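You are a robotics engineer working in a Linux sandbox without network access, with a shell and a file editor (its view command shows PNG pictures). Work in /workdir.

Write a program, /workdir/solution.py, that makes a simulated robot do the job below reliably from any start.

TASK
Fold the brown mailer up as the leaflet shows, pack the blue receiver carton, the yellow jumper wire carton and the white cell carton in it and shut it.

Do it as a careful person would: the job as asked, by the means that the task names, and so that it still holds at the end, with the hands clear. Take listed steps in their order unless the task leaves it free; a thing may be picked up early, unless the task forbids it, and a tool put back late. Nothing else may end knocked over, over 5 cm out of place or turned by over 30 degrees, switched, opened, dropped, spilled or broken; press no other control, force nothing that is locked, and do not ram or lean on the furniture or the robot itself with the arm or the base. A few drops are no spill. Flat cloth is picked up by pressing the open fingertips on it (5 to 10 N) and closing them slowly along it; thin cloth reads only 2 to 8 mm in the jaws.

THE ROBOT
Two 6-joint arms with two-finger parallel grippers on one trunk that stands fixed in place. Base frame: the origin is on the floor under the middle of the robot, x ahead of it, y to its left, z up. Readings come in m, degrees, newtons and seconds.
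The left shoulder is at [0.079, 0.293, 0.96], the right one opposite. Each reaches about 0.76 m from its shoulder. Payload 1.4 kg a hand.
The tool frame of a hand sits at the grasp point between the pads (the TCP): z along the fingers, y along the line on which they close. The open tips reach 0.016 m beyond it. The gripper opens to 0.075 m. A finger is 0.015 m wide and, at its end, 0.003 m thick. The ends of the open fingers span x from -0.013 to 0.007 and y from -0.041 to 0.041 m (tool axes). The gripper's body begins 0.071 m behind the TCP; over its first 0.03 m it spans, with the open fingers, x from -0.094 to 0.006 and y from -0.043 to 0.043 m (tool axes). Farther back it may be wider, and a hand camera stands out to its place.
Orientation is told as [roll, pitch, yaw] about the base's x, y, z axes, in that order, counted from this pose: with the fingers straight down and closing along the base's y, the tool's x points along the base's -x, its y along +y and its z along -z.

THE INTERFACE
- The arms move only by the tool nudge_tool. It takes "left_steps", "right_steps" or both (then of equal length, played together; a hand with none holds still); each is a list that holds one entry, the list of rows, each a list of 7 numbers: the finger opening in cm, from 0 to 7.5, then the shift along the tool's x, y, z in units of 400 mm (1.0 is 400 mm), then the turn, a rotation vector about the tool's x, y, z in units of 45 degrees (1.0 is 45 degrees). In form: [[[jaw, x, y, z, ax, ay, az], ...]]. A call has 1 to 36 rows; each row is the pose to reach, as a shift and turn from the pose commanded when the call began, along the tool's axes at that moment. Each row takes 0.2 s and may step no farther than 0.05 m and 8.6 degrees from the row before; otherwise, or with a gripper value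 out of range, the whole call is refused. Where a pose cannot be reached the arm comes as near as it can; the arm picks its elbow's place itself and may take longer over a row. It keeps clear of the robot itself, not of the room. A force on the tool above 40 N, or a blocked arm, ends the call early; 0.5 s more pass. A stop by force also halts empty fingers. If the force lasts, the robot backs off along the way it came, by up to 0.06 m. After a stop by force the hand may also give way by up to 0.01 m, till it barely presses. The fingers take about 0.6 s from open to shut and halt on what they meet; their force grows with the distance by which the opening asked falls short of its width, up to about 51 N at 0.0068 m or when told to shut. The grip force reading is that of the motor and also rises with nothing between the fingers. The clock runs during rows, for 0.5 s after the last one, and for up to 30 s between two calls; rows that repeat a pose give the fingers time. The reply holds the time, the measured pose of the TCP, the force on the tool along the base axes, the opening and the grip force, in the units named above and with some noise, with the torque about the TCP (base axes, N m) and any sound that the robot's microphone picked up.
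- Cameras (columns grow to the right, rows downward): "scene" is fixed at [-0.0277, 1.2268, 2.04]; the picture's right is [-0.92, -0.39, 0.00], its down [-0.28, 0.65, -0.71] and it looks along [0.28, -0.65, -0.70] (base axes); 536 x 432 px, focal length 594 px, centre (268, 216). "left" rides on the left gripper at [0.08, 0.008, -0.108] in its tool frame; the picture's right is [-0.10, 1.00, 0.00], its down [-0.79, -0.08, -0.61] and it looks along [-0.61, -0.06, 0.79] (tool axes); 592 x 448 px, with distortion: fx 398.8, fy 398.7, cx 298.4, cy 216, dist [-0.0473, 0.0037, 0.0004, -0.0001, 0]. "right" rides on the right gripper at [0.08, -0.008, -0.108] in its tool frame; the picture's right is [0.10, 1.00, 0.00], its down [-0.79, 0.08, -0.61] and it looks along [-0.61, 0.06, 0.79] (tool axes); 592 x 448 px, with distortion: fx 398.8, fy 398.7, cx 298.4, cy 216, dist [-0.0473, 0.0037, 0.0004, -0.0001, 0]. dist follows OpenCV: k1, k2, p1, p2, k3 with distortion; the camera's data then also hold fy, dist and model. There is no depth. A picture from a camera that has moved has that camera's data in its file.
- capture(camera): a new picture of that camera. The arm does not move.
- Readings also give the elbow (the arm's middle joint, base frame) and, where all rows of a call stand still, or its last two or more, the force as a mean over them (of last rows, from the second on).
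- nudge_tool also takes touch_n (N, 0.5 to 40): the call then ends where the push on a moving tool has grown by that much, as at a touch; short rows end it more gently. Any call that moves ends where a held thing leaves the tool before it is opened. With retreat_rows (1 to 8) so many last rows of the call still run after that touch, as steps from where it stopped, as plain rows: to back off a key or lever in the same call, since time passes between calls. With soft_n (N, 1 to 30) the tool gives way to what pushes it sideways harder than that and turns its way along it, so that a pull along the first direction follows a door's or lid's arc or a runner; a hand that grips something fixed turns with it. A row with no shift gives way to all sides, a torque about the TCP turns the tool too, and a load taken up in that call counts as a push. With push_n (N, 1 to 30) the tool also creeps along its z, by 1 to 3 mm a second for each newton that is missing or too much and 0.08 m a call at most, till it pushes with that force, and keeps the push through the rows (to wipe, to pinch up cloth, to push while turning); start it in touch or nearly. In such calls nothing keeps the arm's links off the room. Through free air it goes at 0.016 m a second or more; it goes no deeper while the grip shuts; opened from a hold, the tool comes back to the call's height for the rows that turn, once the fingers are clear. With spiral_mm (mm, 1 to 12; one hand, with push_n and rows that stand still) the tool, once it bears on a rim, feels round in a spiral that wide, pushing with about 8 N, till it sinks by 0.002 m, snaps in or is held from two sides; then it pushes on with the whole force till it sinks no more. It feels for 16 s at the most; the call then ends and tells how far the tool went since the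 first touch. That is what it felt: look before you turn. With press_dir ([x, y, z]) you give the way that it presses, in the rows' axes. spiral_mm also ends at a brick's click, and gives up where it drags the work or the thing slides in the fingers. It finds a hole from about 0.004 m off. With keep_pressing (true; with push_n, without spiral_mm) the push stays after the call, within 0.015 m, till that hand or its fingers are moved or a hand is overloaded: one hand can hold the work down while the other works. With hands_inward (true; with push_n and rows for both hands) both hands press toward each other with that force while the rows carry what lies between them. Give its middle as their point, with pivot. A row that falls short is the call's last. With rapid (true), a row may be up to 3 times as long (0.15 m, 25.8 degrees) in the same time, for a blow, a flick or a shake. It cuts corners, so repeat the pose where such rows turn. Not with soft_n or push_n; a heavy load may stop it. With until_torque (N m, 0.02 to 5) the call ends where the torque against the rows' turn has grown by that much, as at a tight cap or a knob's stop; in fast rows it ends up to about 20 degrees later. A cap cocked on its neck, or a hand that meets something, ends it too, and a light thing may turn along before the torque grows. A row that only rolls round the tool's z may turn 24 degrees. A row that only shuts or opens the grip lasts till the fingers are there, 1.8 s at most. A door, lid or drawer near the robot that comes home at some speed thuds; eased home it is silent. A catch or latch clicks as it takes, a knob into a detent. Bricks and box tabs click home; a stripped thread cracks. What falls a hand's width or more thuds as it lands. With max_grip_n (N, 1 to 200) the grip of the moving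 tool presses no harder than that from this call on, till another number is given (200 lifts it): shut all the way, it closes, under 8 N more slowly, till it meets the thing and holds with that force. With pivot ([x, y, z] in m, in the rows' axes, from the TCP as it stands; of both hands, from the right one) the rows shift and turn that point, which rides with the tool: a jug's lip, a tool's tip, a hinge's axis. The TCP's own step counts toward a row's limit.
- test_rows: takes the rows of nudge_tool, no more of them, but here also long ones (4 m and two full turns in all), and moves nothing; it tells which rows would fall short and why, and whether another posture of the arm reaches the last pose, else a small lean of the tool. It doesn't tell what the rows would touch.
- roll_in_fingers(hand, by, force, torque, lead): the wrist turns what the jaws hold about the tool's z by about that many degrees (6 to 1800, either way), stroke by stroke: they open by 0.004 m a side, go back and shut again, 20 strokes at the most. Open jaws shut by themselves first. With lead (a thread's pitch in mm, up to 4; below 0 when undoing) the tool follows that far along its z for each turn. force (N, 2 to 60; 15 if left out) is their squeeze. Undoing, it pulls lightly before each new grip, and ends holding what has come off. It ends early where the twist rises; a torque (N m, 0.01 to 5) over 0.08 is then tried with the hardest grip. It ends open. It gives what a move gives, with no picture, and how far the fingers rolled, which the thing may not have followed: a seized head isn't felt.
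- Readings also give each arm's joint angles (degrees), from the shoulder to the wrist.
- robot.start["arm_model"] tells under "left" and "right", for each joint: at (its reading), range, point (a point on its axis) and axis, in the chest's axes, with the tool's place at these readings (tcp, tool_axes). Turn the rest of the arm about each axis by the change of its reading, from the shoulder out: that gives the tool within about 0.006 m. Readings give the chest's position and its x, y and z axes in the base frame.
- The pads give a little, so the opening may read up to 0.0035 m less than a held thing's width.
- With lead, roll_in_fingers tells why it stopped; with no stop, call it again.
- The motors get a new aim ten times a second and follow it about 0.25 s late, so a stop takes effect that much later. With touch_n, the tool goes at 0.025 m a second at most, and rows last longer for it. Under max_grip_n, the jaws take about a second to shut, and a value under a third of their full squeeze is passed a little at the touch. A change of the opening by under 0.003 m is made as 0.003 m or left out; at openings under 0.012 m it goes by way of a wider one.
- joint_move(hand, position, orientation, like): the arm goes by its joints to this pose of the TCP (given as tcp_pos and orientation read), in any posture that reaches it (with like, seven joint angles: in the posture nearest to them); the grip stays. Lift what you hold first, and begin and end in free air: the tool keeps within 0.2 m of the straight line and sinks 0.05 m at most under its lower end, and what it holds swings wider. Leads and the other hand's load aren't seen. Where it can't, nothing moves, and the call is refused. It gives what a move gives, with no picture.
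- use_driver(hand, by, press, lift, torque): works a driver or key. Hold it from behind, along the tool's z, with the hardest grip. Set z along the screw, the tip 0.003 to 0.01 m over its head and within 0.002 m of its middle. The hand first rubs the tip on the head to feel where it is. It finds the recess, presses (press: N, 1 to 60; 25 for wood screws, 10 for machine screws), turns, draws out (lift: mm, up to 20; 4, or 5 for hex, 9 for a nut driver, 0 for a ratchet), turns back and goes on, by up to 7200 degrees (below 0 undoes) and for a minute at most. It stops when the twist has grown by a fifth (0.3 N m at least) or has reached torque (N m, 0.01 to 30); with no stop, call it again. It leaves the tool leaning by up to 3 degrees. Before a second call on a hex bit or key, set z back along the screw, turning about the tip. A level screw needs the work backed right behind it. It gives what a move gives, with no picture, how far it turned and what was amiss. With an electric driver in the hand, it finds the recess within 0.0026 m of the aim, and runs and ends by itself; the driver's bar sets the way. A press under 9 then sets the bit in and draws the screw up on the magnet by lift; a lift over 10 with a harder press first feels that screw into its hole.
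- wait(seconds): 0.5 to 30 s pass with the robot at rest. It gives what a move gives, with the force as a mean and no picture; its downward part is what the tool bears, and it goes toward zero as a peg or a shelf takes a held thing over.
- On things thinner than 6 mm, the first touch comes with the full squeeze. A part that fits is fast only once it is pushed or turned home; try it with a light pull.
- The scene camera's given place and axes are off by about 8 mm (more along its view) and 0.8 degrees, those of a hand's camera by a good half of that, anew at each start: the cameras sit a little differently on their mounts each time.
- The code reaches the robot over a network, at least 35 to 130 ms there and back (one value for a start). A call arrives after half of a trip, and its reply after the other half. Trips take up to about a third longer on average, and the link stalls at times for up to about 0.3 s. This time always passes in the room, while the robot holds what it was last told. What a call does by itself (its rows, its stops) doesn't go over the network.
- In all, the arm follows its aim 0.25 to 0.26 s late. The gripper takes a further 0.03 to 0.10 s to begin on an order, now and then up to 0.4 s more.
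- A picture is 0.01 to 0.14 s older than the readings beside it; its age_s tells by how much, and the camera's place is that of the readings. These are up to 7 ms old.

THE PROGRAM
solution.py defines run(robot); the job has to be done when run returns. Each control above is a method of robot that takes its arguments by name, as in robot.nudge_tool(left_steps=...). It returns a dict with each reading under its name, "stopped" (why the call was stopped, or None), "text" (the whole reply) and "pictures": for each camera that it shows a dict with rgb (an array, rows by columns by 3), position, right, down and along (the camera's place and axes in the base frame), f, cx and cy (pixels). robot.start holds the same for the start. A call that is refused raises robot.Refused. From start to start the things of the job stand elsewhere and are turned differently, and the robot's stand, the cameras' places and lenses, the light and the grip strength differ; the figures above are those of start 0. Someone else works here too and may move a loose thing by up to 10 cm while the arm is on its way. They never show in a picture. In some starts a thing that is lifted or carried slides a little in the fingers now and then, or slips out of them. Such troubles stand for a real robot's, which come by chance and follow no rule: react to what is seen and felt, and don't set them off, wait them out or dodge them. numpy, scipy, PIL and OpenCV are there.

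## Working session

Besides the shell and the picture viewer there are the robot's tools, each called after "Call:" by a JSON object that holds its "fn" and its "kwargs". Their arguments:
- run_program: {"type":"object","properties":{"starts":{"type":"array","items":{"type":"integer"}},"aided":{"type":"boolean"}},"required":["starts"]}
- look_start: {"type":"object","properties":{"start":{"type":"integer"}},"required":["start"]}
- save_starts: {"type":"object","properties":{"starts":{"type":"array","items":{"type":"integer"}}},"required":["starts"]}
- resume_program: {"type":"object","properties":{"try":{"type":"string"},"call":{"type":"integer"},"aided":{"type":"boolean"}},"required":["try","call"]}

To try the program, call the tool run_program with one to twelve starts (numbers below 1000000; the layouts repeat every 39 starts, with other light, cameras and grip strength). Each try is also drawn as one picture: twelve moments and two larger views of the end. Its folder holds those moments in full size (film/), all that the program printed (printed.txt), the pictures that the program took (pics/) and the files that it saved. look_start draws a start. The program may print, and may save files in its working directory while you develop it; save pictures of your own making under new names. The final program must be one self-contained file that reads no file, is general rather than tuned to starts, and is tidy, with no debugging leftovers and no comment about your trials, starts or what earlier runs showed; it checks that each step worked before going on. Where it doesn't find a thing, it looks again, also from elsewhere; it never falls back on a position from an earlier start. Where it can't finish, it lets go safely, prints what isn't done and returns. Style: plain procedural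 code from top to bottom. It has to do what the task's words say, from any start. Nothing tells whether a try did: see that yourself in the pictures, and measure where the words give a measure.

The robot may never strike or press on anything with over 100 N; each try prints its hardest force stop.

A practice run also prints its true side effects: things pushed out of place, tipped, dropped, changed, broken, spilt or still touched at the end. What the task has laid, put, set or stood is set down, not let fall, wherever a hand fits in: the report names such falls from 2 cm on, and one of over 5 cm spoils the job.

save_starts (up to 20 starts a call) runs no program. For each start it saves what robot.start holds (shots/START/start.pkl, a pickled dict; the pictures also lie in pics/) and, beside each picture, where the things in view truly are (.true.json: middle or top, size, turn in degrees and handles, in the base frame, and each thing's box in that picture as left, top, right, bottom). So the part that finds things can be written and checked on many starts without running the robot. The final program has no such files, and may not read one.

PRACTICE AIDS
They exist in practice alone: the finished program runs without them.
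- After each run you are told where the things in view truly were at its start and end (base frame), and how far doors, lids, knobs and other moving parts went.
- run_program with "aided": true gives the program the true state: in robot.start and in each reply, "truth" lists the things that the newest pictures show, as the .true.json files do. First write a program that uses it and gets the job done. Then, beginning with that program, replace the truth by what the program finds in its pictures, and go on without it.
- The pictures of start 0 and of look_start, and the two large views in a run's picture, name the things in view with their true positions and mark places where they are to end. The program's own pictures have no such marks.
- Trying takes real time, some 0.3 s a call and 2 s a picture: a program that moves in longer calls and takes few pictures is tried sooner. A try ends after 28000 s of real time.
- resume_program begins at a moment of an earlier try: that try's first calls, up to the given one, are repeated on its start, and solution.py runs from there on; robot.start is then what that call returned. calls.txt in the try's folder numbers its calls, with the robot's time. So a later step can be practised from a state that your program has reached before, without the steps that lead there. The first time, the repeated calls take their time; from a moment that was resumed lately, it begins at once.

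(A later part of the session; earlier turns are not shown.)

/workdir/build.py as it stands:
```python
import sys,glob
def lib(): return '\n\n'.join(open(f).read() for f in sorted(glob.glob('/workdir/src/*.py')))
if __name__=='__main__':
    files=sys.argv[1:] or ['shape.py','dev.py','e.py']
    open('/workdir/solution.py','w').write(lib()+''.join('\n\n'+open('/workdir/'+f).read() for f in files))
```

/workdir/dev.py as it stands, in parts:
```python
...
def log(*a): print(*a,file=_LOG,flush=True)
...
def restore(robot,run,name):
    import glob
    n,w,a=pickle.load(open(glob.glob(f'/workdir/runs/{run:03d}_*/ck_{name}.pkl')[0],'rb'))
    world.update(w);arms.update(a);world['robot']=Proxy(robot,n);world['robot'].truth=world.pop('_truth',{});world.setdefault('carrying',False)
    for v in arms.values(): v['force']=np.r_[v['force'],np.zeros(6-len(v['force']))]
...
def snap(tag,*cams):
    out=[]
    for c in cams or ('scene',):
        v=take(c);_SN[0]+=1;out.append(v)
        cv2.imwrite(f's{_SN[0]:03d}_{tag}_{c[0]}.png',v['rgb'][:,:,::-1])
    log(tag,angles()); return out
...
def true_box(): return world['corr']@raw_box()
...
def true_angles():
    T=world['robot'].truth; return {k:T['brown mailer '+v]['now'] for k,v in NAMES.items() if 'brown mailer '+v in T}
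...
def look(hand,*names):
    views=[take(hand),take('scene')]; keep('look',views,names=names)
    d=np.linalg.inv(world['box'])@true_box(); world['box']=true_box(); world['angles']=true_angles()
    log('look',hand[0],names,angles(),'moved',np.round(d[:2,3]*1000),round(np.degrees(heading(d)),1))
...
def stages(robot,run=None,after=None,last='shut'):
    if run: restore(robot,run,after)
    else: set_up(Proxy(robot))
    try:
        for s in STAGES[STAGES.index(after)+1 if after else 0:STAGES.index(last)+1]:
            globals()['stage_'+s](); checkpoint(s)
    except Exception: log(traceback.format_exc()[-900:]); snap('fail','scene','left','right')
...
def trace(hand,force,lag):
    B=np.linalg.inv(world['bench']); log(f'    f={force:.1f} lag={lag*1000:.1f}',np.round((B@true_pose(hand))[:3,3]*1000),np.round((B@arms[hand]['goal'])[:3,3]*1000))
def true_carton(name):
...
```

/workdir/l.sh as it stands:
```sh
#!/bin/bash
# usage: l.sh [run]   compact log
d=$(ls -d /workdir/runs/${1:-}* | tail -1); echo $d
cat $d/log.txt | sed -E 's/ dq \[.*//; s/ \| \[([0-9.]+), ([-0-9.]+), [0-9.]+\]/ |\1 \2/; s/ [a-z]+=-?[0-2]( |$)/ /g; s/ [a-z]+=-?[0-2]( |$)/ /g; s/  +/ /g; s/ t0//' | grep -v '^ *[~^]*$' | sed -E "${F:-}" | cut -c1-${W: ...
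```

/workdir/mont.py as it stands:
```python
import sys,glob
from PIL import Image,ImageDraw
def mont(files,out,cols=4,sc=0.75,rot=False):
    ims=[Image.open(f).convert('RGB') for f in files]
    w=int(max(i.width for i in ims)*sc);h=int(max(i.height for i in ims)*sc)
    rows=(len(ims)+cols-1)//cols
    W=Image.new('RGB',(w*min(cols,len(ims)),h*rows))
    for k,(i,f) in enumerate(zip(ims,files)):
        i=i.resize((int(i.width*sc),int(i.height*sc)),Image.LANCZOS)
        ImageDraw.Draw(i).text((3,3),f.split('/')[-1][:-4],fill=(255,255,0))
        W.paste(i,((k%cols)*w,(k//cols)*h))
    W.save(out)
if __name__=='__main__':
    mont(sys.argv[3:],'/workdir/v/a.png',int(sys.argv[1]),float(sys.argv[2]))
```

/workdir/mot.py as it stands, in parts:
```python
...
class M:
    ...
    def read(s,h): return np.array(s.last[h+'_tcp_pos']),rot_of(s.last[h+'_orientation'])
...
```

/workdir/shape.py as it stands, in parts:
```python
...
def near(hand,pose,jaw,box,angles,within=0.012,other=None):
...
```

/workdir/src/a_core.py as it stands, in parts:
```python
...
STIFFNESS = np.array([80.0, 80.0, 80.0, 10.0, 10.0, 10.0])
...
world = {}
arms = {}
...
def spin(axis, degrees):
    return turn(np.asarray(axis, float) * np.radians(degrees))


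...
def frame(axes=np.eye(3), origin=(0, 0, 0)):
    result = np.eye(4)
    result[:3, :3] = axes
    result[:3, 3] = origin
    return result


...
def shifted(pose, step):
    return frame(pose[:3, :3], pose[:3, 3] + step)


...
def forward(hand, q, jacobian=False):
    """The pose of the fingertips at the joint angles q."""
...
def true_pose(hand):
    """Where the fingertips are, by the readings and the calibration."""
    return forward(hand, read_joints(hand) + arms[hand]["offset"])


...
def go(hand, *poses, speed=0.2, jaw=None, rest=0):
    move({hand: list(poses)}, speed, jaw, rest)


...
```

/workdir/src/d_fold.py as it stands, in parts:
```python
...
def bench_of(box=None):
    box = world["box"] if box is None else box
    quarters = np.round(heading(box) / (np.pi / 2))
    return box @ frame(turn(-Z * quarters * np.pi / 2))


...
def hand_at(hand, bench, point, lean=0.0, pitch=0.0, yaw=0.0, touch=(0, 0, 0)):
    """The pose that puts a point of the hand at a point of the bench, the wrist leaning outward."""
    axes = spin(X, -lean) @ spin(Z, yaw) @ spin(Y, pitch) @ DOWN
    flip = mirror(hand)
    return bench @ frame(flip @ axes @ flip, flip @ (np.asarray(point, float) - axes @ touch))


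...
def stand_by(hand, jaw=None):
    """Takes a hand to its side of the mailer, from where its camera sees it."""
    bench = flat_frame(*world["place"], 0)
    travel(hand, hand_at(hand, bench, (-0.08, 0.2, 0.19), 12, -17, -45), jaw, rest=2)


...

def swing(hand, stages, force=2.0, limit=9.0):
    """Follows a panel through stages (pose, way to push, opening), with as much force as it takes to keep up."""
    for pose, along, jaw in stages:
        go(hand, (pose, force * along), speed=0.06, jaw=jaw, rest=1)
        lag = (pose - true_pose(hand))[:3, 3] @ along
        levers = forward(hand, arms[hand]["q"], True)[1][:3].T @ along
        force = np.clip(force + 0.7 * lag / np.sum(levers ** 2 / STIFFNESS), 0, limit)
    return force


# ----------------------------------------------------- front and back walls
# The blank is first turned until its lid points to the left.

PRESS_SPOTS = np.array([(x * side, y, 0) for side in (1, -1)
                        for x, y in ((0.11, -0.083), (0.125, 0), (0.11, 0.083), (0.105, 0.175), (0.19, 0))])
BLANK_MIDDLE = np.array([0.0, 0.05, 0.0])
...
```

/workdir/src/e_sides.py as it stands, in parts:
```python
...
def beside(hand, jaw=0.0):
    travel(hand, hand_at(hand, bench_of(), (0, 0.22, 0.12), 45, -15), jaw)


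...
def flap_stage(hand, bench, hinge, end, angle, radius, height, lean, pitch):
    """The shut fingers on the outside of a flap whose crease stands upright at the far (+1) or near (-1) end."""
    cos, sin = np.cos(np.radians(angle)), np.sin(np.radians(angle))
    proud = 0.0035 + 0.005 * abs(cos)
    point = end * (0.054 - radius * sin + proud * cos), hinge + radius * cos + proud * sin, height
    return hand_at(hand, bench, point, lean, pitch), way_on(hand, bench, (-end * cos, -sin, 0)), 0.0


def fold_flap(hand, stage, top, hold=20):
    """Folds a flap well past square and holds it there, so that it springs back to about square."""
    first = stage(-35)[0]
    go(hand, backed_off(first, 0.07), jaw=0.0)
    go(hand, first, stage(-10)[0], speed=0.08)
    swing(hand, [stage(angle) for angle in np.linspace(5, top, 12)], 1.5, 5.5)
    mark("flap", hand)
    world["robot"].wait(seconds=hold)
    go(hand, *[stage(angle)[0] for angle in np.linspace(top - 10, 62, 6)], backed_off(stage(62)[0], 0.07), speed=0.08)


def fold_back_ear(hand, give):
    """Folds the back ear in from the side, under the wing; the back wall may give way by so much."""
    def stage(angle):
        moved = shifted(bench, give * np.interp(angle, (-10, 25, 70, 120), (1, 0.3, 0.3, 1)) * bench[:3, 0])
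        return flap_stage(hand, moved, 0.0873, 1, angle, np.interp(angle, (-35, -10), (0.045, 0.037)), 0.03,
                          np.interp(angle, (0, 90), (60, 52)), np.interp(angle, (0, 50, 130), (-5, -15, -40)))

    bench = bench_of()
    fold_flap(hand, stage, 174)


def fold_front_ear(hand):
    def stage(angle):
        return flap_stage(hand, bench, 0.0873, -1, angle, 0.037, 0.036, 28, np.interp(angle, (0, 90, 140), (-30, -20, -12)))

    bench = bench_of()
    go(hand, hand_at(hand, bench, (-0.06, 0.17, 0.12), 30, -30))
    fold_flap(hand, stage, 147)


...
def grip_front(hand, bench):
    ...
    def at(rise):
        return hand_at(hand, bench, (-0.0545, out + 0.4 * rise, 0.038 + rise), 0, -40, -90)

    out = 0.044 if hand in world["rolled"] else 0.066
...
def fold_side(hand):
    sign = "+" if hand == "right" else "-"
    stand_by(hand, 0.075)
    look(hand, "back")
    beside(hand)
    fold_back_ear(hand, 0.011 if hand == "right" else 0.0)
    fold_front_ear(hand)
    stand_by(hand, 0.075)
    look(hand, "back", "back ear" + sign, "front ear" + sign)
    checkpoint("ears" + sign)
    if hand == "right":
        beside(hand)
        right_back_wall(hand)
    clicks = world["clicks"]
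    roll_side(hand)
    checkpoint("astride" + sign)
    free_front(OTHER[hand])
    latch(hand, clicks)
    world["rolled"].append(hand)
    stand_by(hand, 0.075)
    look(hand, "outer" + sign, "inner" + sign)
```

View /workdir/v/a.png

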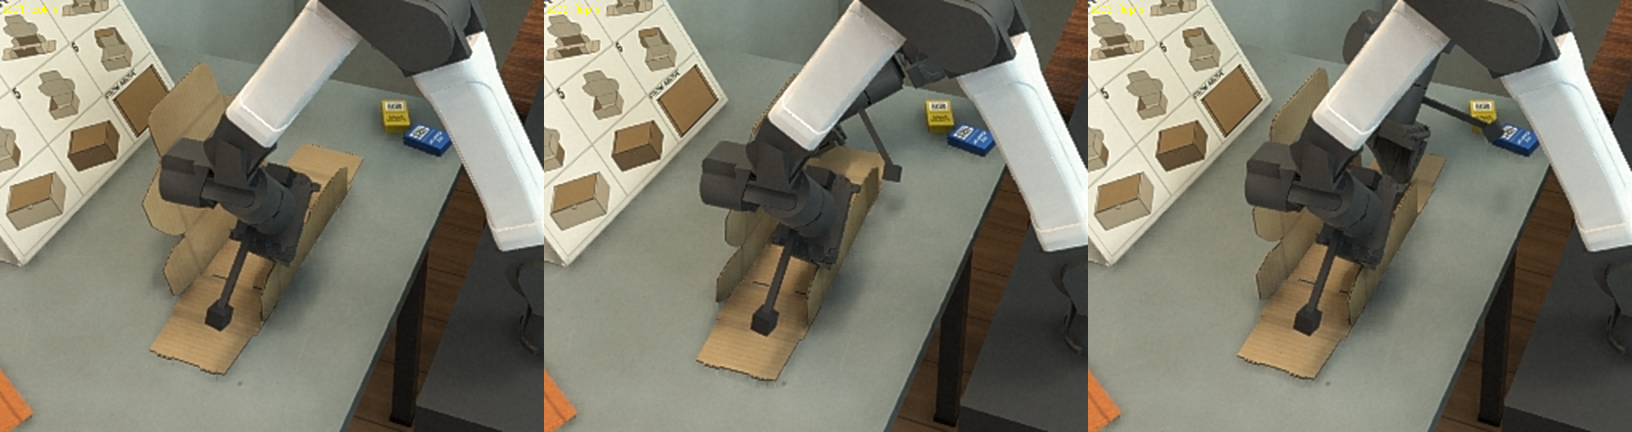

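```bash
cd /workdir && python3 - <<'E'
p='src/d_fold.py'; s=open(p).read()
a=s.index("def swing"); b=s.index("# ----------------------------------------------------- front and back")
s=s[:a]+'''def swing(hand, stages, force=2.0, limit=9.0):
    """Follows a panel through stages (pose, way to push, opening), with as much force as it takes to keep up."""
    for pose, along, jaw in stages:
        for _ in range(4):
            go(hand, (pose, force * along), speed=0.06, jaw=jaw, rest=1)
            lag = (pose - true_pose(hand))[:3, 3] @ along
            trace(hand, force, lag)
            levers = forward(hand, arms[hand]["q"], True)[1][:3].T @ along
            before, force = force, np.clip(force + 0.7 * lag / np.sum(levers ** 2 / STIFFNESS), 0, limit)
            if lag < 0.007 or before == limit:
                break
    return force


'''+s[b:]
open(p,'w').write(s)
p='dev.py'; s=open(p).read()
s=s.replace("B=np.linalg.inv(world['bench']); log(f'    f=","B=np.linalg.inv(bench_of()); log(f'    f=")
open(p,'w').write(s)
E
sed -i 's/\], 1.5, 5.5)/], 2, 7)/' src/e_sides.py
cat > e.py <<'E'
def run(robot): stages(robot,68,'round')
E
python3 build.py
```

```text
(no output)
```

Call:
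{"fn": "resume_program", "kwargs": {"try": "068_start2", "call": 185, "aided": true}}

```text
start 2: the program ran to its end; ended at 653 s after 114 calls; force stops 0; side effects: spares box is still touched; spares box right front ear is still touched; picture: runs/069_start2/film.png
truly, at the start (base frame, m): brown mailer middle [0.432, 0.118, 0.741], turned -93.0 degrees; blue receiver carton middle [0.301, -0.089, 0.748], turned 82.0 degrees; brown mailer inside top [0.436, 0.118, 0.743], turned -93.0 degrees; yellow jumper wire carton middle [0.376, -0.183, 0.748], turned 23.0 degrees; white cell carton middle [0.542, -0.108, 0.749], turned 130.0 degrees; brown mailer front wall middle [0.347, 0.122, 0.741], turned to 0.0 degrees (shut 90.0, open 0.0); brown mailer right inner wall middle [0.423, -0.073, 0.741], turned to 0.0 degrees (shut 90.0, open 0.0); brown mailer left front ear middle [0.354, 0.233, 0.741], turned to -0.0 degrees (shut 90.0, open 0.0); brown mailer right front ear middle [0.343, 0.011, 0.741], turned to -0.0 degrees (shut 90.0, open 0.0); brown mailer right wall top middle [0.424, -0.039, 0.741], turned to 0.0 degrees (shut 90.0, open 0.0); brown mailer left outer wall middle [0.438, 0.24, 0.741], turned to -0.0 degrees (shut 90.0, open 0.0); brown mailer right outer wall middle [0.426, -0.004, 0.741], turned to -0.0 degrees (shut 90.0, open 0.0); brown mailer left wall top middle [0.44, 0.275, 0.741], turned to 0.0 degrees (shut 90.0, open 0.0); brown mailer back wall middle [0.518, 0.114, 0.741], turned to -0.0 degrees (shut 90.0, open 0.0); brown mailer left inner wall middle [0.442, 0.309, 0.741], turned to 0.0 degrees (shut 90.0, open 0.0); brown mailer right back ear middle [0.511, 0.003, 0.741], turned to 0.0 degrees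 (shut 90.0, open 0.0)
truly, at the end (base frame, m): brown mailer middle [0.444, 0.162, 0.742], turned -93.0 degrees; blue receiver carton middle [0.31, -0.14, 0.748], turned 78.0 degrees; brown mailer inside top [0.448, 0.162, 0.743], turned -93.0 degrees; yellow jumper wire carton middle [0.376, -0.183, 0.748], turned 23.0 degrees; brown mailer right back ear middle [0.496, 0.049, 0.771], turned to 3.9 degrees (shut 90.0, open 0.0); brown mailer right outer wall middle [0.438, 0.04, 0.742], turned to 0.0 degrees (shut 90.0, open 0.0); brown mailer right front ear middle [0.41, 0.082, 0.771], turned to 103.5 degrees (shut 90.0, open 0.0); brown mailer back wall middle [0.503, 0.16, 0.773], turned to 80.7 degrees (shut 90.0, open 0.0); brown mailer right wall top middle [0.436, 0.005, 0.743], turned to 21.3 degrees (shut 90.0, open 0.0); brown mailer right lid wing middle [0.512, 0.056, 0.856], turned to -1.2 degrees (shut 90.0, open 0.0); brown mailer right inner wall middle [0.435, -0.027, 0.755], turned to -0.9 degrees (shut 90.0, open 0.0); brown mailer front wall middle [0.391, 0.165, 0.773], turned to 92.2 degrees (shut 90.0, open 0.0); brown mailer lid middle [0.516, 0.159, 0.855], turned to 0.1 degrees (shut 90.0, open 0.0); brown mailer left back ear middle [0.512, 0.27, 0.77], turned to -10.9 degrees (shut 90.0, open 0.0); brown mailer left front ear middle [0.396, 0.276, 0.772], turned to -0.9 degrees (shut 90.0, open 0.0); brown mailer tuck flap middle [0.529, 0.158, 0.935], turned to 0.6 degrees (shut 90.0, open 0.0)
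truly, parts that move: brown mailer front wall turns from 90 (shut) to 0 (open) degrees: 0 at the start, 0 to 93.3 on the way, 92.2 at the end; brown mailer right inner wall turns from 90 (shut) to 0 (open) degrees: 0 at the start, -0.9 to 6.2 on the way, -0.9 at the end; brown mailer left front ear turns from 90 (shut) to 0 (open) degrees: -0 at the start, -1.1 to -0 on the way, -0.9 at the end; brown mailer right front ear turns from 90 (shut) to 0 (open) degrees: -0 at the start, -1.1 to 145.5 on the way, 103.5 at the end; brown mailer right wall top turns from 90 (shut) to 0 (open) degrees: 0 at the start, -0.1 to 21.3 on the way, 21.3 at the end; brown mailer left outer wall turns from 90 (shut) to 0 (open) degrees: -0 at the start, -0 to 2.4 on the way, 0.5 at the end; brown mailer right outer wall turns from 90 (shut) to 0 (open) degrees: -0 at the start, -5.7 to 2.9 on the way, 0 at the end; brown mailer left wall top turns from 90 (shut) to 0 (open) degrees: 0 at the start, -0.1 to 0 on the way, -0.1 at the end
```

```bash
cd /workdir && F='/^ [lr] at/d' W=220 N=200 ./l.sh
```

```text
/workdir/runs/069_start2
look r ('back',) bw=74 fw=91 lbe=-11 |0.441 0.153 -91.0 moved [-5. 4.] 0.3
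 f=2.0 lag=-2.7 [ 64. -123. 26.] [ 67. -125. 30.]
 f=1.7 lag=-1.1 [ 53. -123. 28.] [ 53. -125. 30.]
 f=1.6 lag=2.6 [ 47. -118. 31.] [ 42. -122. 30.]
 f=1.9 lag=5.7 [ 45. -113. 35.] [ 33. -116. 30.]
 f=2.5 lag=10.4 [ 44. -111. 36.] [ 26. -107. 30.]
 f=4.0 lag=9.3 [ 44. -109. 36.] [ 26. -107. 30.]
 f=5.3 lag=7.7 [ 43. -108. 36.] [ 26. -107. 30.]
 f=6.4 lag=1.5 [ 42. -101. 42.] [ 26. -107. 30.]
 f=6.6 lag=-8.3 [ 40. -86. 53.] [ 23. -97. 30.]
 f=5.2 lag=-4.7 [ 50. -85. 52.] [ 24. -87. 30.]
 f=4.4 lag=-11.8 [ 61. -79. 56.] [ 28. -78. 30.]
 f=2.3 lag=-15.5 [ 68. -78. 55.] [ 32. -70. 30.]
 f=0.0 lag=-16.6 [ 69. -78. 54.] [ 37. -62. 30.]
 f=0.0 lag=-26.6 [ 80. -75. 53.] [ 44. -56. 30.]
 f=0.0 lag=-32.6 [ 88. -72. 50.] [ 53. -51. 30.]
flap bw=97 fw=91 lbe=-11 rbe=18 rlwg=-5 |0.448 0.165 -86.0
 f=2.0 lag=-8.0 [ -51. -126. 39.] [ -59. -125. 36.]
 f=1.2 lag=-1.7 [ -49. -125. 37.] [ -50. -125. 36.]
 f=1.1 lag=0.9 [ -42. -124. 36.] [ -42. -123. 36.]
 f=1.2 lag=1.4 [ -34. -120. 36.] [ -34. -119. 36.]
 f=1.3 lag=1.7 [ -28. -114. 36.] [ -27. -113. 36.]
 f=1.5 lag=-0.1 [ -22. -105. 37.] [ -21. -105. 36.]
 f=1.4 lag=-0.6 [-20. -95. 37.] [-18. -96. 36.]
 f=1.4 lag=0.9 [-18. -89. 37.] [-17. -88. 36.]
 f=1.5 lag=1.6 [-17. -82. 36.] [-17. -81. 36.]
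 f=1.7 lag=1.6 [-19. -75. 36.] [-19. -73. 36.]
 f=1.8 lag=1.8 [-23. -70. 36.] [-23. -67. 36.]
 f=2.0 lag=-2.7 [-31. -61. 36.] [-27. -60. 36.]
flap bw=87 fw=91 lbe=-11 rbe=4 rfe=142 |0.442 0.161 -90.0
look r ('back', 'back ear+', 'front ear+') bw=87 fw=91 lbe=-11 rfe=87 tf=1 |0.442 0.161 -90.0 moved [-8. 1.] 1.4
CK ears+ 230
upright bw=88 fw=91 lbe=-11 rbe=4 rfe=87 |0.442 0.161 -90.0
let bw=81 fw=91 lbe=-11 rbe=4 rfe=87 row=3 rwt=21 |0.443 0.161 -89.0
 f=1.0 lag=-4.7 [ 6. -171. 83.] [ 4. -174. 79.]
 f=0.5 lag=-2.8 [ 6. -148. 98.] [ 4. -151. 97.]
 f=0.3 lag=0.9 [ 7. -124. 107.] [ 7. -124. 110.]
 f=0.4 lag=0.8 [ 12. -96. 113.] [ 10. -95. 114.]
 f=0.5 lag=0.4 [ 13. -90. 108.] [ 13. -89. 110.]
 f=0.5 lag=-1.3 [ 14. -80. 103.] [ 16. -80. 105.]
 f=0.3 lag=-0.1 [ 19. -76. 95.] [ 20. -74. 98.]
 f=0.3 lag=-1.7 [ 21. -76. 84.] [ 23. -73. 88.]
 f=0.0 lag=0.2 [ 22. -78. 78.] [ 23. -76. 78.]
r75 bw=81 fw=91 lbe=-11 rbe=4 rfe=87 rwt=21 |0.443 0.161 -89.0
 f=0.0 lag=-0.4 [ 23. -77. 69.] [ 23. -76. 70.]
 f=0.0 lag=0.0 [ 25. -76. 59.] [ 23. -75. 59.]
 f=0.0 lag=7.2 [ 28. -71. 53.] [ 23. -74. 46.]
 f=0.7 lag=0.9 [ 27. -72. 47.] [ 23. -74. 46.]
 f=0.8 lag=-1.6 [ 24. -74. 32.] [ 23. -72. 33.]
 f=0.7 lag=5.6 [ 30. -72. 27.] [ 23. -76. 22.]
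 f=1.3 lag=5.0 [ 29. -73. 24.] [ 23. -78. 19.]
r155 bw=81 fw=91 rbe=4 rfe=87 rwt=21 |0.443 0.161 -89.0
j13 front=91.5 back=80.8 front ear+=96.5 back ear+=3.9 top+=21.3 back ear-=-10.8 w [0.0027, 0.0129] clicks 0
pinched front=91.6 back=80.8 front ear+=101.4 back ear+=3.9 top+=21.3 back ear-=-10.8 w [0.0027, 0.0] clicks 0
CK astride+ 276
palm front=92.6 back=80.7 front ear+=101.6 back ear+=3.9 top+=21.3 back ear-=-10.9 w [0.0747, 0.0] clicks 0
eased front=92.6 back=80.7 front ear+=101.7 back ear+=3.9 top+=21.3 back ear-=-10.9 w [0.0747, 0.0] clicks 0
palm front=92.7 back=80.7 front ear+=104.2 back ear+=3.9 top+=21.3 back ear-=-10.9 w [0.0747, 0.0] clicks 0
eased front=92.6 back=80.7 front ear+=104.2 back ear+=3.9 top+=21.3 back ear-=-10.9 w [0.0747, 0.0] clicks 0
palm front=92.1 back=80.7 front ear+=98.7 back ear+=3.9 top+=21.3 back ear-=-10.9 w [0.0747, 0.0] clicks 0
eased front=92.1 back=80.7 front ear+=98.7 back ear+=3.9 top+=21.3 back ear-=-10.9 w [0.0747, 0.0] clicks 0
palm front=92.7 back=80.7 front ear+=105.0 back ear+=3.9 top+=21.3 back ear-=-10.9 w [0.0747, 0.0] clicks 0
 ! 295 stopped in row 6 (right hand): the arm was blocked; the commanded pose is now the measured one stops so far: 1 / stopped in row 6 (right hand): the arm was blocked; the commanded pose is now the measured one
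 ! 296 stops so far: 1
nd, clicks)
 File "solution.py", line 1064, in latch
 pinch(hand, palm_press(hand, bench, press, lean), squeeze)
 File "solution.py", line 947, in pinch
 move({hand: [pose]}, jaw=0.0, rest=5, max_grip_n=force)
 File "solution.py", line 1644, in move
 _move(paths,speed,jaw,rest,**o)
 File "solution.py", line 280, in move
 send({hand: rows + rows[-1:] * (count - len(rows)) for hand, rows in aims.items()}, **options)
 File "solution.py", line 204, in send
 raise Hindered(trouble)
<run_path>.Hindered: stopped in row 6 (right hand): the arm was blocked; the commanded pose is now the measured one
fail bw=81 fw=92 lbe=-11 rbe=4 rfe=104 rwt=21 |0.444 0.162 -93.0
```

```bash
cd /workdir && cat > e.py <<'E'
def trace(hand,force,lag):
    snap('t','right'); B=np.linalg.inv(bench_of(true_box())); a=true_angles()
    log(f'    f={force:.1f} lag={lag*1000:.1f}',np.round((B@true_pose(hand))[:3,3]*1000),np.round((B@arms[hand]['goal'])[:3,3]*1000),world['reply'][hand+'_contact_force'],near(hand,true_pose(hand),0,true_box(),a,0.004))
@guarded
def run(robot):
    restore(robot,68,'round'); hand='right'
    stand_by(hand, 0.075); look(hand, "back"); beside(hand)
    fold_back_ear(hand, 0.011)
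E
python3 build.py
```

```text
(no output)
```

Call:
{"fn": "resume_program", "kwargs": {"try": "068_start2", "call": 185, "aided": true}}

```text
start 2: the program ran to its end; ended at 516 s after 37 calls; force stops 0; side effects: spares box front is still touched; picture: runs/070_start2/film.png
truly, at the start (base frame, m): brown mailer middle [0.432, 0.118, 0.741], turned -93.0 degrees; blue receiver carton middle [0.301, -0.089, 0.748], turned 82.0 degrees; brown mailer inside top [0.436, 0.118, 0.743], turned -93.0 degrees; yellow jumper wire carton middle [0.376, -0.183, 0.748], turned 23.0 degrees; white cell carton middle [0.542, -0.108, 0.749], turned 130.0 degrees; brown mailer front wall middle [0.347, 0.122, 0.741], turned to 0.0 degrees (shut 90.0, open 0.0); brown mailer right inner wall middle [0.423, -0.073, 0.741], turned to 0.0 degrees (shut 90.0, open 0.0); brown mailer left front ear middle [0.354, 0.233, 0.741], turned to -0.0 degrees (shut 90.0, open 0.0); brown mailer right front ear middle [0.343, 0.011, 0.741], turned to -0.0 degrees (shut 90.0, open 0.0); brown mailer right wall top middle [0.424, -0.039, 0.741], turned to 0.0 degrees (shut 90.0, open 0.0); brown mailer left outer wall middle [0.438, 0.24, 0.741], turned to -0.0 degrees (shut 90.0, open 0.0); brown mailer right outer wall middle [0.426, -0.004, 0.741], turned to -0.0 degrees (shut 90.0, open 0.0); brown mailer left wall top middle [0.44, 0.275, 0.741], turned to 0.0 degrees (shut 90.0, open 0.0); brown mailer back wall middle [0.518, 0.114, 0.741], turned to -0.0 degrees (shut 90.0, open 0.0); brown mailer left inner wall middle [0.442, 0.309, 0.741], turned to 0.0 degrees (shut 90.0, open 0.0); brown mailer right back ear middle [0.511, 0.003, 0.741], turned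 to 0.0 degrees (shut 90.0, open 0.0)
truly, at the end (base frame, m): brown mailer middle [0.44, 0.16, 0.742], turned -91.0 degrees; blue receiver carton middle [0.31, -0.14, 0.748], turned 78.0 degrees; brown mailer inside top [0.444, 0.16, 0.743], turned -91.0 degrees; yellow jumper wire carton middle [0.376, -0.183, 0.748], turned 23.0 degrees; white cell carton middle [0.555, -0.147, 0.749], turned 125.0 degrees; brown mailer left front ear middle [0.388, 0.272, 0.772], turned to -1.0 degrees (shut 90.0, open 0.0); brown mailer front wall middle [0.387, 0.161, 0.773], turned to 91.8 degrees (shut 90.0, open 0.0); brown mailer right inner wall middle [0.437, -0.032, 0.743], turned to 1.1 degrees (shut 90.0, open 0.0); brown mailer right wall top middle [0.437, 0.003, 0.742], turned to 1.2 degrees (shut 90.0, open 0.0); brown mailer left outer wall middle [0.442, 0.282, 0.742], turned to 0.7 degrees (shut 90.0, open 0.0); brown mailer right back ear middle [0.491, 0.048, 0.772], turned to 6.3 degrees (shut 90.0, open 0.0); brown mailer right outer wall middle [0.438, 0.037, 0.742], turned to -0.0 degrees (shut 90.0, open 0.0); brown mailer right lid wing middle [0.498, 0.056, 0.857], turned to -1.3 degrees (shut 90.0, open 0.0); brown mailer right front ear middle [0.384, 0.049, 0.772], turned to -1.0 degrees (shut 90.0, open 0.0); brown mailer left wall top middle [0.442, 0.317, 0.742], turned to -0.1 degrees (shut 90.0, open 0.0); brown mailer left back ear middle [0.501, 0.27, 0.771], turned to -10.8 degrees (shut 90.0, open 0.0)
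truly, parts that move: brown mailer front wall turns from 90 (shut) to 0 (open) degrees: 0 at the start, 0 to 94.5 on the way, 91.8 at the end; brown mailer right inner wall turns from 90 (shut) to 0 (open) degrees: 0 at the start, 0 to 1.3 on the way, 1.1 at the end; brown mailer left front ear turns from 90 (shut) to 0 (open) degrees: -0 at the start, -1.1 to -0 on the way, -1 at the end; brown mailer right front ear turns from 90 (shut) to 0 (open) degrees: -0 at the start, -1.1 to -0 on the way, -1 at the end; brown mailer right wall top turns from 90 (shut) to 0 (open) degrees: 0 at the start, -0.1 to 1.7 on the way, 1.2 at the end; brown mailer left outer wall turns from 90 (shut) to 0 (open) degrees: -0 at the start, -0 to 2.7 on the way, 0.7 at the end; brown mailer right outer wall turns from 90 (shut) to 0 (open) degrees: -0 at the start, -5.9 to 0.6 on the way, -0 at the end; brown mailer left wall top turns from 90 (shut) to 0 (open) degrees: 0 at the start, -0.1 to 0 on the way, -0.1 at the end
```

```bash
cd /workdir && W=220 N=200 ./l.sh; python3 mont.py 4 0.7 $(ls $(ls -d runs/* | tail -1)/s*_t_*.png | head -8)
```

```text
/workdir/runs/070_start2
look r ('back',) bw=74 fw=91 lbe=-11 |0.441 0.153 -91.0 moved [-5. 4.] 0.3
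t bw=74 fw=91 lbe=-11 rbe=3 |0.441 0.153 -91.0
 f=2.0 lag=-2.7 [ 64. -123. 27.] [ 67. -125. 30.] [8.5, 1.4, -4.0] back ear+:-1(f+16)
t fw=91 lbe=-11 rbe=12 |0.441 0.153 -91.0
 f=1.7 lag=-0.7 [ 53. -122. 28.] [ 53. -125. 30.] [8.1, 0.7, -4.5] back ear+:-1(f+8)
t fw=91 lbe=-11 rbe=18 |0.44 0.153 -91.0
 f=1.7 lag=2.3 [ 48. -118. 30.] [ 43. -121. 30.] [8.9, 2.0, -4.2] back ear+:-1(f-8)
t fw=92 lbe=-11 rbe=20 |0.44 0.153 -92.0
 f=1.9 lag=5.0 [ 47. -112. 35.] [ 35. -115. 30.] [7.9, 1.1, -4.4] back ear+:-1(f-8)
t fw=92 lbe=-11 rbe=21 |0.44 0.153 -92.0
 f=2.5 lag=10.5 [ 46. -110. 36.] [ 28. -106. 30.] [8.0, -1.7, -3.2] back ear+:-1(f-12)
t fw=92 lbe=-11 rbe=21 |0.44 0.153 -92.0
 f=3.9 lag=9.5 [ 46. -109. 36.] [ 28. -106. 30.] [7.5, -3.4, -3.8] back ear+:-1(f-16)
t fw=94 lbe=-11 rbe=20 |0.44 0.153 -92.0 t3
 f=5.3 lag=2.6 [ 46. -102. 42.] [ 28. -107. 30.] [7.4, -1.4, -2.9] back ear+:-1(f-16)
t bw=107 fw=94 lbe=-11 rbe=19 row=-4 |0.439 0.153 -92.0 t3
 f=5.6 lag=-4.8 [ 46. -89. 49.] [ 26. -96. 30.] [7.7, -2.7, -3.5] back:-1(f+0) back ear+:-1(f-0) wing+:-1(f+68)
t bw=111 fw=92 lbe=-11 rbe=20 row=-6 |0.443 0.156 -90.0 t3
 f=4.9 lag=-2.6 [ 47. -91. 50.] [ 20. -90. 30.] [7.5, -5.1, -3.7] back:3(f-0) back ear+:-0(f-24) wing+:-1(f+36)
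t bw=108 fw=91 lbe=-11 low=3 rbe=19 row=-5 |0.445 0.158 -88.0 t2
 f=4.4 lag=-7.9 [ 52. -91. 53.] [ 20. -84. 30.] [3.3, -5.2, 2.8] back ear+:1(f-24) wing+:-1(f+32)
t bw=106 fw=91 lbe=-11 rbe=19 rlwg=-5 row=-4 |0.445 0.161 -88.0 t1
 f=3.0 lag=-16.5 [ 59. -89. 55.] [ 23. -79. 30.] [3.6, -5.8, 4.4] back ear+:0(f-28) wing+:-1(f+32)
t bw=106 fw=91 rbe=19 rlwg=-5 row=-4 |0.445 0.161 -88.0 t1
 f=0.0 lag=-16.7 [ 59. -89. 53.] [ 29. -72. 30.] [-3.3, -10.4, 7.7] back ear+:-1(f-32) wing+:-1(f+60)
t bw=100 fw=91 lbe=-11 rbe=19 rlwg=-5 |0.446 0.163 -87.0
 f=0.0 lag=-24.3 [ 66. -91. 51.] [ 34. -69. 30.] [-5.2, -12.1, 7.7] back ear+:-1(f-32) wing+:-1(f+60)
t bw=96 fw=91 lbe=-11 rbe=21 rlwg=-5 |0.446 0.164 -87.0
 f=0.0 lag=-30.8 [ 74. -90. 48.] [ 43. -66. 30.] [-4.4, -9.9, 8.3] back ear+:-1(f-40) wing+:-1(f+48)
 r at [ 85.9 -72.3 48. ] goal [ 52.7 -51.4 30. ]
flap bw=96 fw=91 lbe=-11 rbe=21 rlwg=-5 |0.446 0.164 -87.0
```

View /workdir/v/a.png

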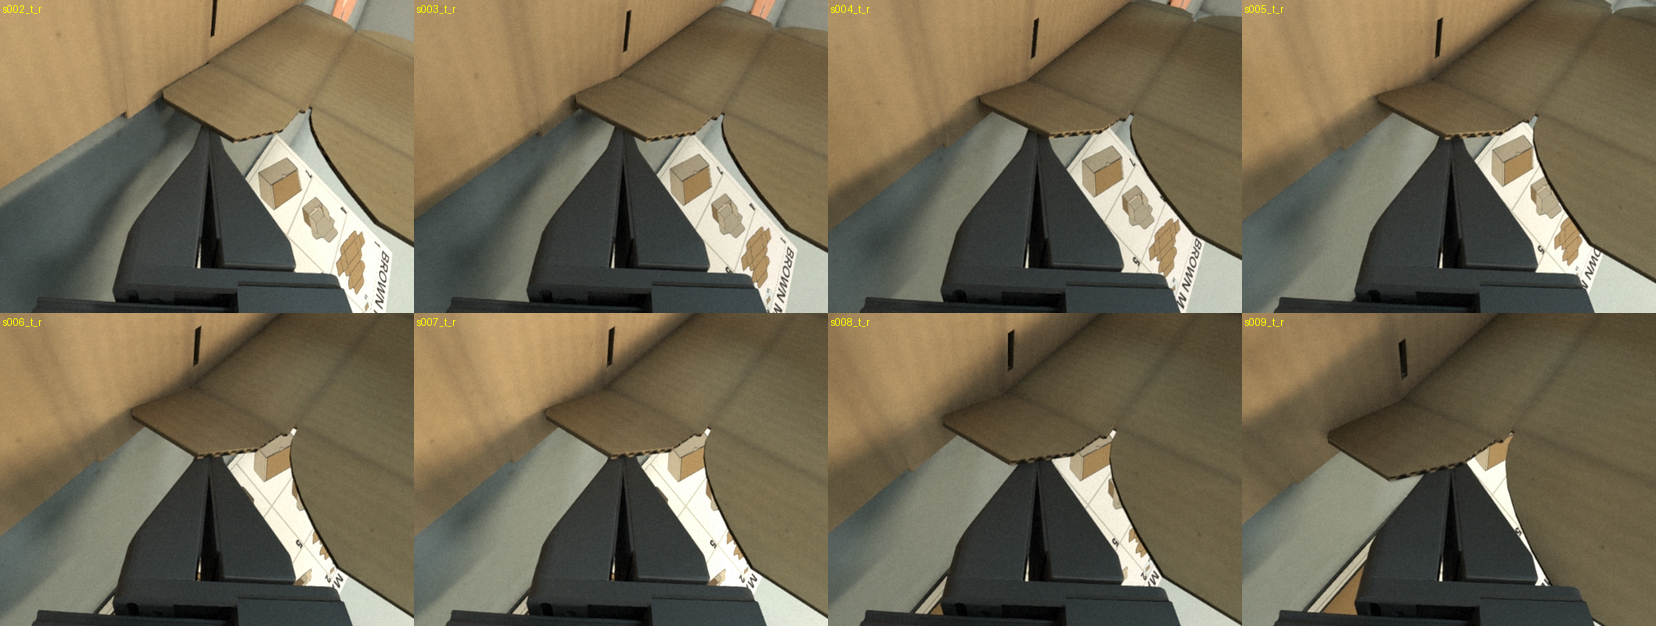

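```bash
cd /workdir; python3 - <<'E'
p='src/e_sides.py'; s=open(p).read()
a=s.index("def fold_back_ear"); b=s.index("def fold_front_ear")
s=s[:a]+'''def fold_back_ear(hand):
    """Folds the back ear in from the side, under the wing; low down at first, so that its wall stays back."""
    def stage(angle):
        height = np.interp(angle, (30, 90), (0.013, 0.03))
        give = 0.05 if world["rolled"] else np.interp(angle, (-10, 25, 70, 120), (0.35, 0.1, 0.15, 0.37))
        return flap_stage(hand, shifted(bench, give * height * bench[:3, 0]), 0.0873, 1, angle,
                          np.interp(angle, (-35, -10), (0.045, 0.037)), height,
                          np.interp(angle, (0, 90), (60, 52)), np.interp(angle, (0, 50, 130), (-5, -15, -40)))

    bench = bench_of()
    fold_flap(hand, stage, 174)


'''+s[b:]
s=s.replace('fold_back_ear(hand, 0.011 if hand == "right" else 0.0)','fold_back_ear(hand)')
s=s.replace("""        return hand_at(hand, bench, (-0.0545, out + 0.4 * rise, 0.038 + rise), 0, -40, -90)
""","""        return hand_at(hand, bench @ frame(spin(Y, -2), (-0.054, 0, 0)), (0, out + 0.4 * rise, 0.038 + rise), 0, -40, -90)
""")
s=s.replace("], 2, 7)","], 1.5, 6)")
open(p,'w').write(s)
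p='dev.py'; s=open(p).read()
s=s.replace("def trace(hand,force,lag):\n","TRACE=[0]\ndef trace(hand,force,lag):\n    if not TRACE[0]: return\n")
open(p,'w').write(s)
E
cat > e.py <<'E'
def run(robot): stages(robot,61,'front')
E
python3 build.py
```

```text
(no output)
```

Call:
{"fn": "resume_program", "kwargs": {"try": "061_start2", "call": 172, "aided": true}}

```text
start 2: the program ran to its end; ended at 837 s after 232 calls; force stops 0; side effects: spares box is still touched; spares box left back ear is still touched; spares box left side is still touched; spares box lid is still touched; picture: runs/071_start2/film.png
truly, at the start (base frame, m): brown mailer middle [0.432, 0.118, 0.741], turned -93.0 degrees; blue receiver carton middle [0.301, -0.089, 0.748], turned 82.0 degrees; brown mailer inside top [0.436, 0.118, 0.743], turned -93.0 degrees; yellow jumper wire carton middle [0.376, -0.183, 0.748], turned 23.0 degrees; white cell carton middle [0.542, -0.108, 0.749], turned 130.0 degrees; brown mailer front wall middle [0.347, 0.122, 0.741], turned to 0.0 degrees (shut 90.0, open 0.0); brown mailer right inner wall middle [0.423, -0.073, 0.741], turned to 0.0 degrees (shut 90.0, open 0.0); brown mailer left front ear middle [0.354, 0.233, 0.741], turned to -0.0 degrees (shut 90.0, open 0.0); brown mailer right front ear middle [0.343, 0.011, 0.741], turned to -0.0 degrees (shut 90.0, open 0.0); brown mailer right wall top middle [0.424, -0.039, 0.741], turned to 0.0 degrees (shut 90.0, open 0.0); brown mailer left outer wall middle [0.438, 0.24, 0.741], turned to -0.0 degrees (shut 90.0, open 0.0); brown mailer right outer wall middle [0.426, -0.004, 0.741], turned to -0.0 degrees (shut 90.0, open 0.0); brown mailer left wall top middle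 [0.44, 0.275, 0.741], turned to 0.0 degrees (shut 90.0, open 0.0); brown mailer back wall middle [0.518, 0.114, 0.741], turned to -0.0 degrees (shut 90.0, open 0.0); brown mailer left inner wall middle [0.442, 0.309, 0.741], turned to 0.0 degrees (shut 90.0, open 0.0); brown mailer right back ear middle [0.511, 0.003, 0.741], turned to 0.0 degrees (shut 90.0, open 0.0)
truly, at the end (base frame, m): brown mailer middle [0.419, 0.122, 0.741], turned -93.0 degrees; blue receiver carton middle [0.31, -0.14, 0.748], turned 78.0 degrees; brown mailer inside top [0.423, 0.122, 0.743], turned -93.0 degrees; yellow jumper wire carton middle [0.376, -0.183, 0.748], turned 23.0 degrees; white cell carton middle [0.555, -0.147, 0.749], turned 125.0 degrees; brown mailer left back ear middle [0.453, 0.208, 0.771], turned to 90.2 degrees (shut 90.0, open 0.0); brown mailer left outer wall middle [0.425, 0.245, 0.742], turned to 0.5 degrees (shut 90.0, open 0.0); brown mailer left front ear middle [0.378, 0.234, 0.772], turned to 21.2 degrees (shut 90.0, open 0.0); brown mailer left wall top middle [0.426, 0.28, 0.742], turned to -0.0 degrees (shut 90.0, open 0.0); brown mailer back wall middle [0.473, 0.12, 0.773], turned to 91.1 degrees (shut 90.0, open 0.0); brown mailer left lid wing middle [0.479, 0.222, 0.857], turned to -1.2 degrees (shut 90.0, open 0.0); brown mailer left inner wall middle [0.428, 0.314, 0.742], turned to -0.0 degrees (shut 90.0, open 0.0); brown mailer front wall middle [0.364, 0.125, 0.773], turned to 88.2 degrees (shut 90.0, open 0.0); brown mailer lid middle [0.474, 0.12, 0.857], turned to -2.9 degrees (shut 90.0, open 0.0); brown mailer right inner wall middle [0.415, 0.039, 0.773], turned to 87.0 degrees (shut 90.0, open 0.0); brown mailer right outer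 wall middle [0.415, 0.031, 0.773], turned to 89.6 degrees (shut 90.0, open 0.0)
truly, parts that move: brown mailer front wall turns from 90 (shut) to 0 (open) degrees: 0 at the start, 0 to 89.1 on the way, 88.2 at the end; brown mailer right inner wall turns from 90 (shut) to 0 (open) degrees: 0 at the start, 0 to 107.2 on the way, 87 at the end; brown mailer left front ear turns from 90 (shut) to 0 (open) degrees: -0 at the start, -1.1 to 42.9 on the way, 21.2 at the end; brown mailer right front ear turns from 90 (shut) to 0 (open) degrees: -0 at the start, -1.1 to 146.9 on the way, 89.5 at the end; brown mailer right wall top turns from 90 (shut) to 0 (open) degrees: 0 at the start, -0.1 to 98.8 on the way, 92.3 at the end; brown mailer left outer wall turns from 90 (shut) to 0 (open) degrees: -0 at the start, -0 to 2.3 on the way, 0.5 at the end; brown mailer right outer wall turns from 90 (shut) to 0 (open) degrees: -0 at the start, -0 to 90.4 on the way, 89.6 at the end; brown mailer left wall top turns from 90 (shut) to 0 (open) degrees: 0 at the start, -0.1 to 0 on the way, -0 at the end
```

```bash
cd /workdir && F='/^ [lr] at/d' W=220 N=200 ./l.sh
```

```text
/workdir/runs/071_start2
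front 0.0027
CK round 180
look r ('back',) bw=73 fw=88 lbe=-11 |0.44 0.152 -91.0 moved [-4. 3.] 0.5
flap bw=63 fw=88 rbe=167 |0.441 0.152 -91.0
flap bw=65 fw=88 lbe=-11 rbe=102 rfe=142 |0.441 0.152 -91.0
look r ('back', 'back ear+', 'front ear+') bw=65 fw=88 lbe=-11 rbe=102 rfe=88 |0.441 0.152 -91.0 moved [0. 1.] 0.1
CK ears+ 222
upright bw=86 fw=88 lbe=-11 rbe=102 rfe=88 |0.442 0.153 -90.0
let bw=86 fw=88 lbe=-11 rbe=102 rfe=89 row=39 |0.441 0.153 -91.0
r75 bw=86 fw=88 rbe=102 rfe=90 riw=11 row=90 rwt=65 |0.441 0.152 -91.0
r155 bw=88 fw=88 rbe=92 rfe=90 riw=57 row=90 rwt=99 |0.441 0.152 -91.0
 ! 265 stopped in row 2 (right hand): the held thing left the tool; the commanded pose is now the measured one stopped in row 2 (right hand): the held thing left the tool; the commanded pose is now the measured one
j13 front=87.9 back=86.8 front ear+=89.5 back ear+=89.5 outer+=89.7 top+=69.9 inner+=106.7 back ear-=-10.8 w [0.0024, 0.0141] clicks 0
pinched front=87.8 back=86.8 front ear+=89.5 back ear+=89.5 outer+=90.0 top+=73.1 inner+=107.1 back ear-=-10.8 w [0.0024, 0.0087] clicks 0
CK astride+ 271
palm front=88.0 back=86.8 front ear+=89.9 back ear+=89.9 outer+=90.4 top+=75.3 inner+=104.9 back ear-=-10.9 w [0.0744, 0.009] clicks 0
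eased front=88.0 back=86.8 front ear+=89.9 back ear+=89.9 outer+=90.4 top+=75.5 inner+=104.8 back ear-=-10.9 w [0.0744, 0.009] clicks 0
 ! 280 heard: click, click
palm front=88.0 back=86.8 front ear+=90.0 back ear+=90.0 outer+=90.4 top+=93.9 inner+=86.5 back ear-=-10.9 w [0.0744, 0.0114] clicks 2
eased front=88.0 back=86.8 front ear+=90.0 back ear+=90.0 outer+=90.4 top+=94.0 inner+=86.4 back ear-=-10.9 w [0.0744, 0.0114] clicks 2
home front=88.1 back=87.5 front ear+=89.5 back ear+=89.5 outer+=89.6 top+=94.0 inner+=86.5 back ear-=-10.9 w [0.0744, 0.0093] clicks 2
look r ('outer+', 'inner+') bw=88 fw=88 rbe=90 rfe=90 riw=87 row=90 rwt=93 |0.442 0.155 -88.0 moved [-1. 1.] 2.8
CK right 291
front 0.0027
look l ('back',) bw=88 fw=88 rbe=90 rfe=90 riw=87 row=90 rwt=93 |0.419 0.123 -91.0 moved [1. 2.] 0.0
flap bw=86 fw=88 lbe=172 llwg=-3 rbe=89 rfe=90 riw=87 row=90 rwt=93 |0.425 0.12 -95.0
flap bw=88 fw=88 lbe=104 lfe=21 rbe=90 rfe=90 riw=87 row=90 rwt=92 |0.426 0.121 -94.0
look l ('back', 'back ear-', 'front ear-') bw=88 fw=88 lbe=103 lfe=21 rbe=90 rfe=90 riw=87 row=90 rwt=92 |0.426 0.122 -93.0 moved [1. 7.] -1.6
CK ears- 342
let bw=88 fw=88 lbe=103 lfe=21 rbe=90 rfe=90 riw=87 row=90 rwt=92 |0.426 0.123 -93.0
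r75 bw=88 fw=88 lbe=103 lfe=21 rbe=90 rfe=90 riw=87 row=90 rwt=92 |0.426 0.123 -93.0 t1
r155 bw=88 fw=88 lbe=103 lfe=21 rbe=90 rfe=90 riw=87 row=90 rwt=92 |0.426 0.124 -93.0 t1
j13 front=88.1 back=88.3 front ear+=89.5 back ear+=89.5 outer+=89.6 top+=92.4 inner+=86.9 front ear-=21.3 back ear-=104.1 w [0.0126, 0.0027] clicks 2
pinched front=88.1 back=88.3 front ear+=89.5 back ear+=89.5 outer+=89.6 top+=92.4 inner+=87.0 front ear-=21.3 back ear-=90.8 w [0.0027, 0.0027] clicks 2
CK astride- 381
palm front=88.1 back=90.7 front ear+=89.5 back ear+=89.5 outer+=89.6 top+=92.4 inner+=87.0 front ear-=21.3 back ear-=91.6 w [0.0027, 0.0747] clicks 2
eased front=88.1 back=91.1 front ear+=89.5 back ear+=89.5 outer+=89.6 top+=92.4 inner+=87.0 front ear-=21.2 back ear-=91.5 w [0.003, 0.0747] clicks 2
palm front=88.1 back=91.2 front ear+=89.5 back ear+=89.5 outer+=89.6 top+=92.4 inner+=87.0 front ear-=21.2 back ear-=91.0 w [0.0039, 0.0747] clicks 2
eased front=88.1 back=91.2 front ear+=89.5 back ear+=89.5 outer+=89.6 top+=92.4 inner+=87.0 front ear-=21.2 back ear-=91.1 w [0.0039, 0.0747] clicks 2
palm front=88.1 back=91.2 front ear+=89.5 back ear+=89.5 outer+=89.6 top+=92.4 inner+=87.0 front ear-=21.2 back ear-=89.6 w [0.0027, 0.0747] clicks 2
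eased front=88.1 back=91.1 front ear+=89.5 back ear+=89.5 outer+=89.6 top+=92.4 inner+=87.0 front ear-=21.2 back ear-=89.6 w [0.0027, 0.0747] clicks 2
palm front=88.1 back=91.1 front ear+=89.5 back ear+=89.5 outer+=89.6 top+=92.4 inner+=87.0 front ear-=21.2 back ear-=90.3 w [0.0036, 0.0747] clicks 2
eased front=88.2 back=91.1 front ear+=89.5 back ear+=89.5 outer+=89.6 top+=92.4 inner+=87.0 front ear-=21.2 back ear-=90.2 w [0.0036, 0.0747] clicks 2
Traceback (most recent call last):
 File "solution.py", line 1699, in stages
 globals()['stage_'+s](); checkpoint(s)
 File "solution.py", line 1471, in stage_left
 fold_side("left")
 File "solution.py", line 1130, in fold_side
 latch(hand, clicks)
 File "solution.py", line 1071, in latch
 raise Unfinished("no click")
<run_path>.Unfinished: no click
fail bw=91 fw=88 lbe=90 lfe=21 ld=-3 rbe=90 riw=87 row=90 rwt=92 |0.419 0.122 -93.0
```

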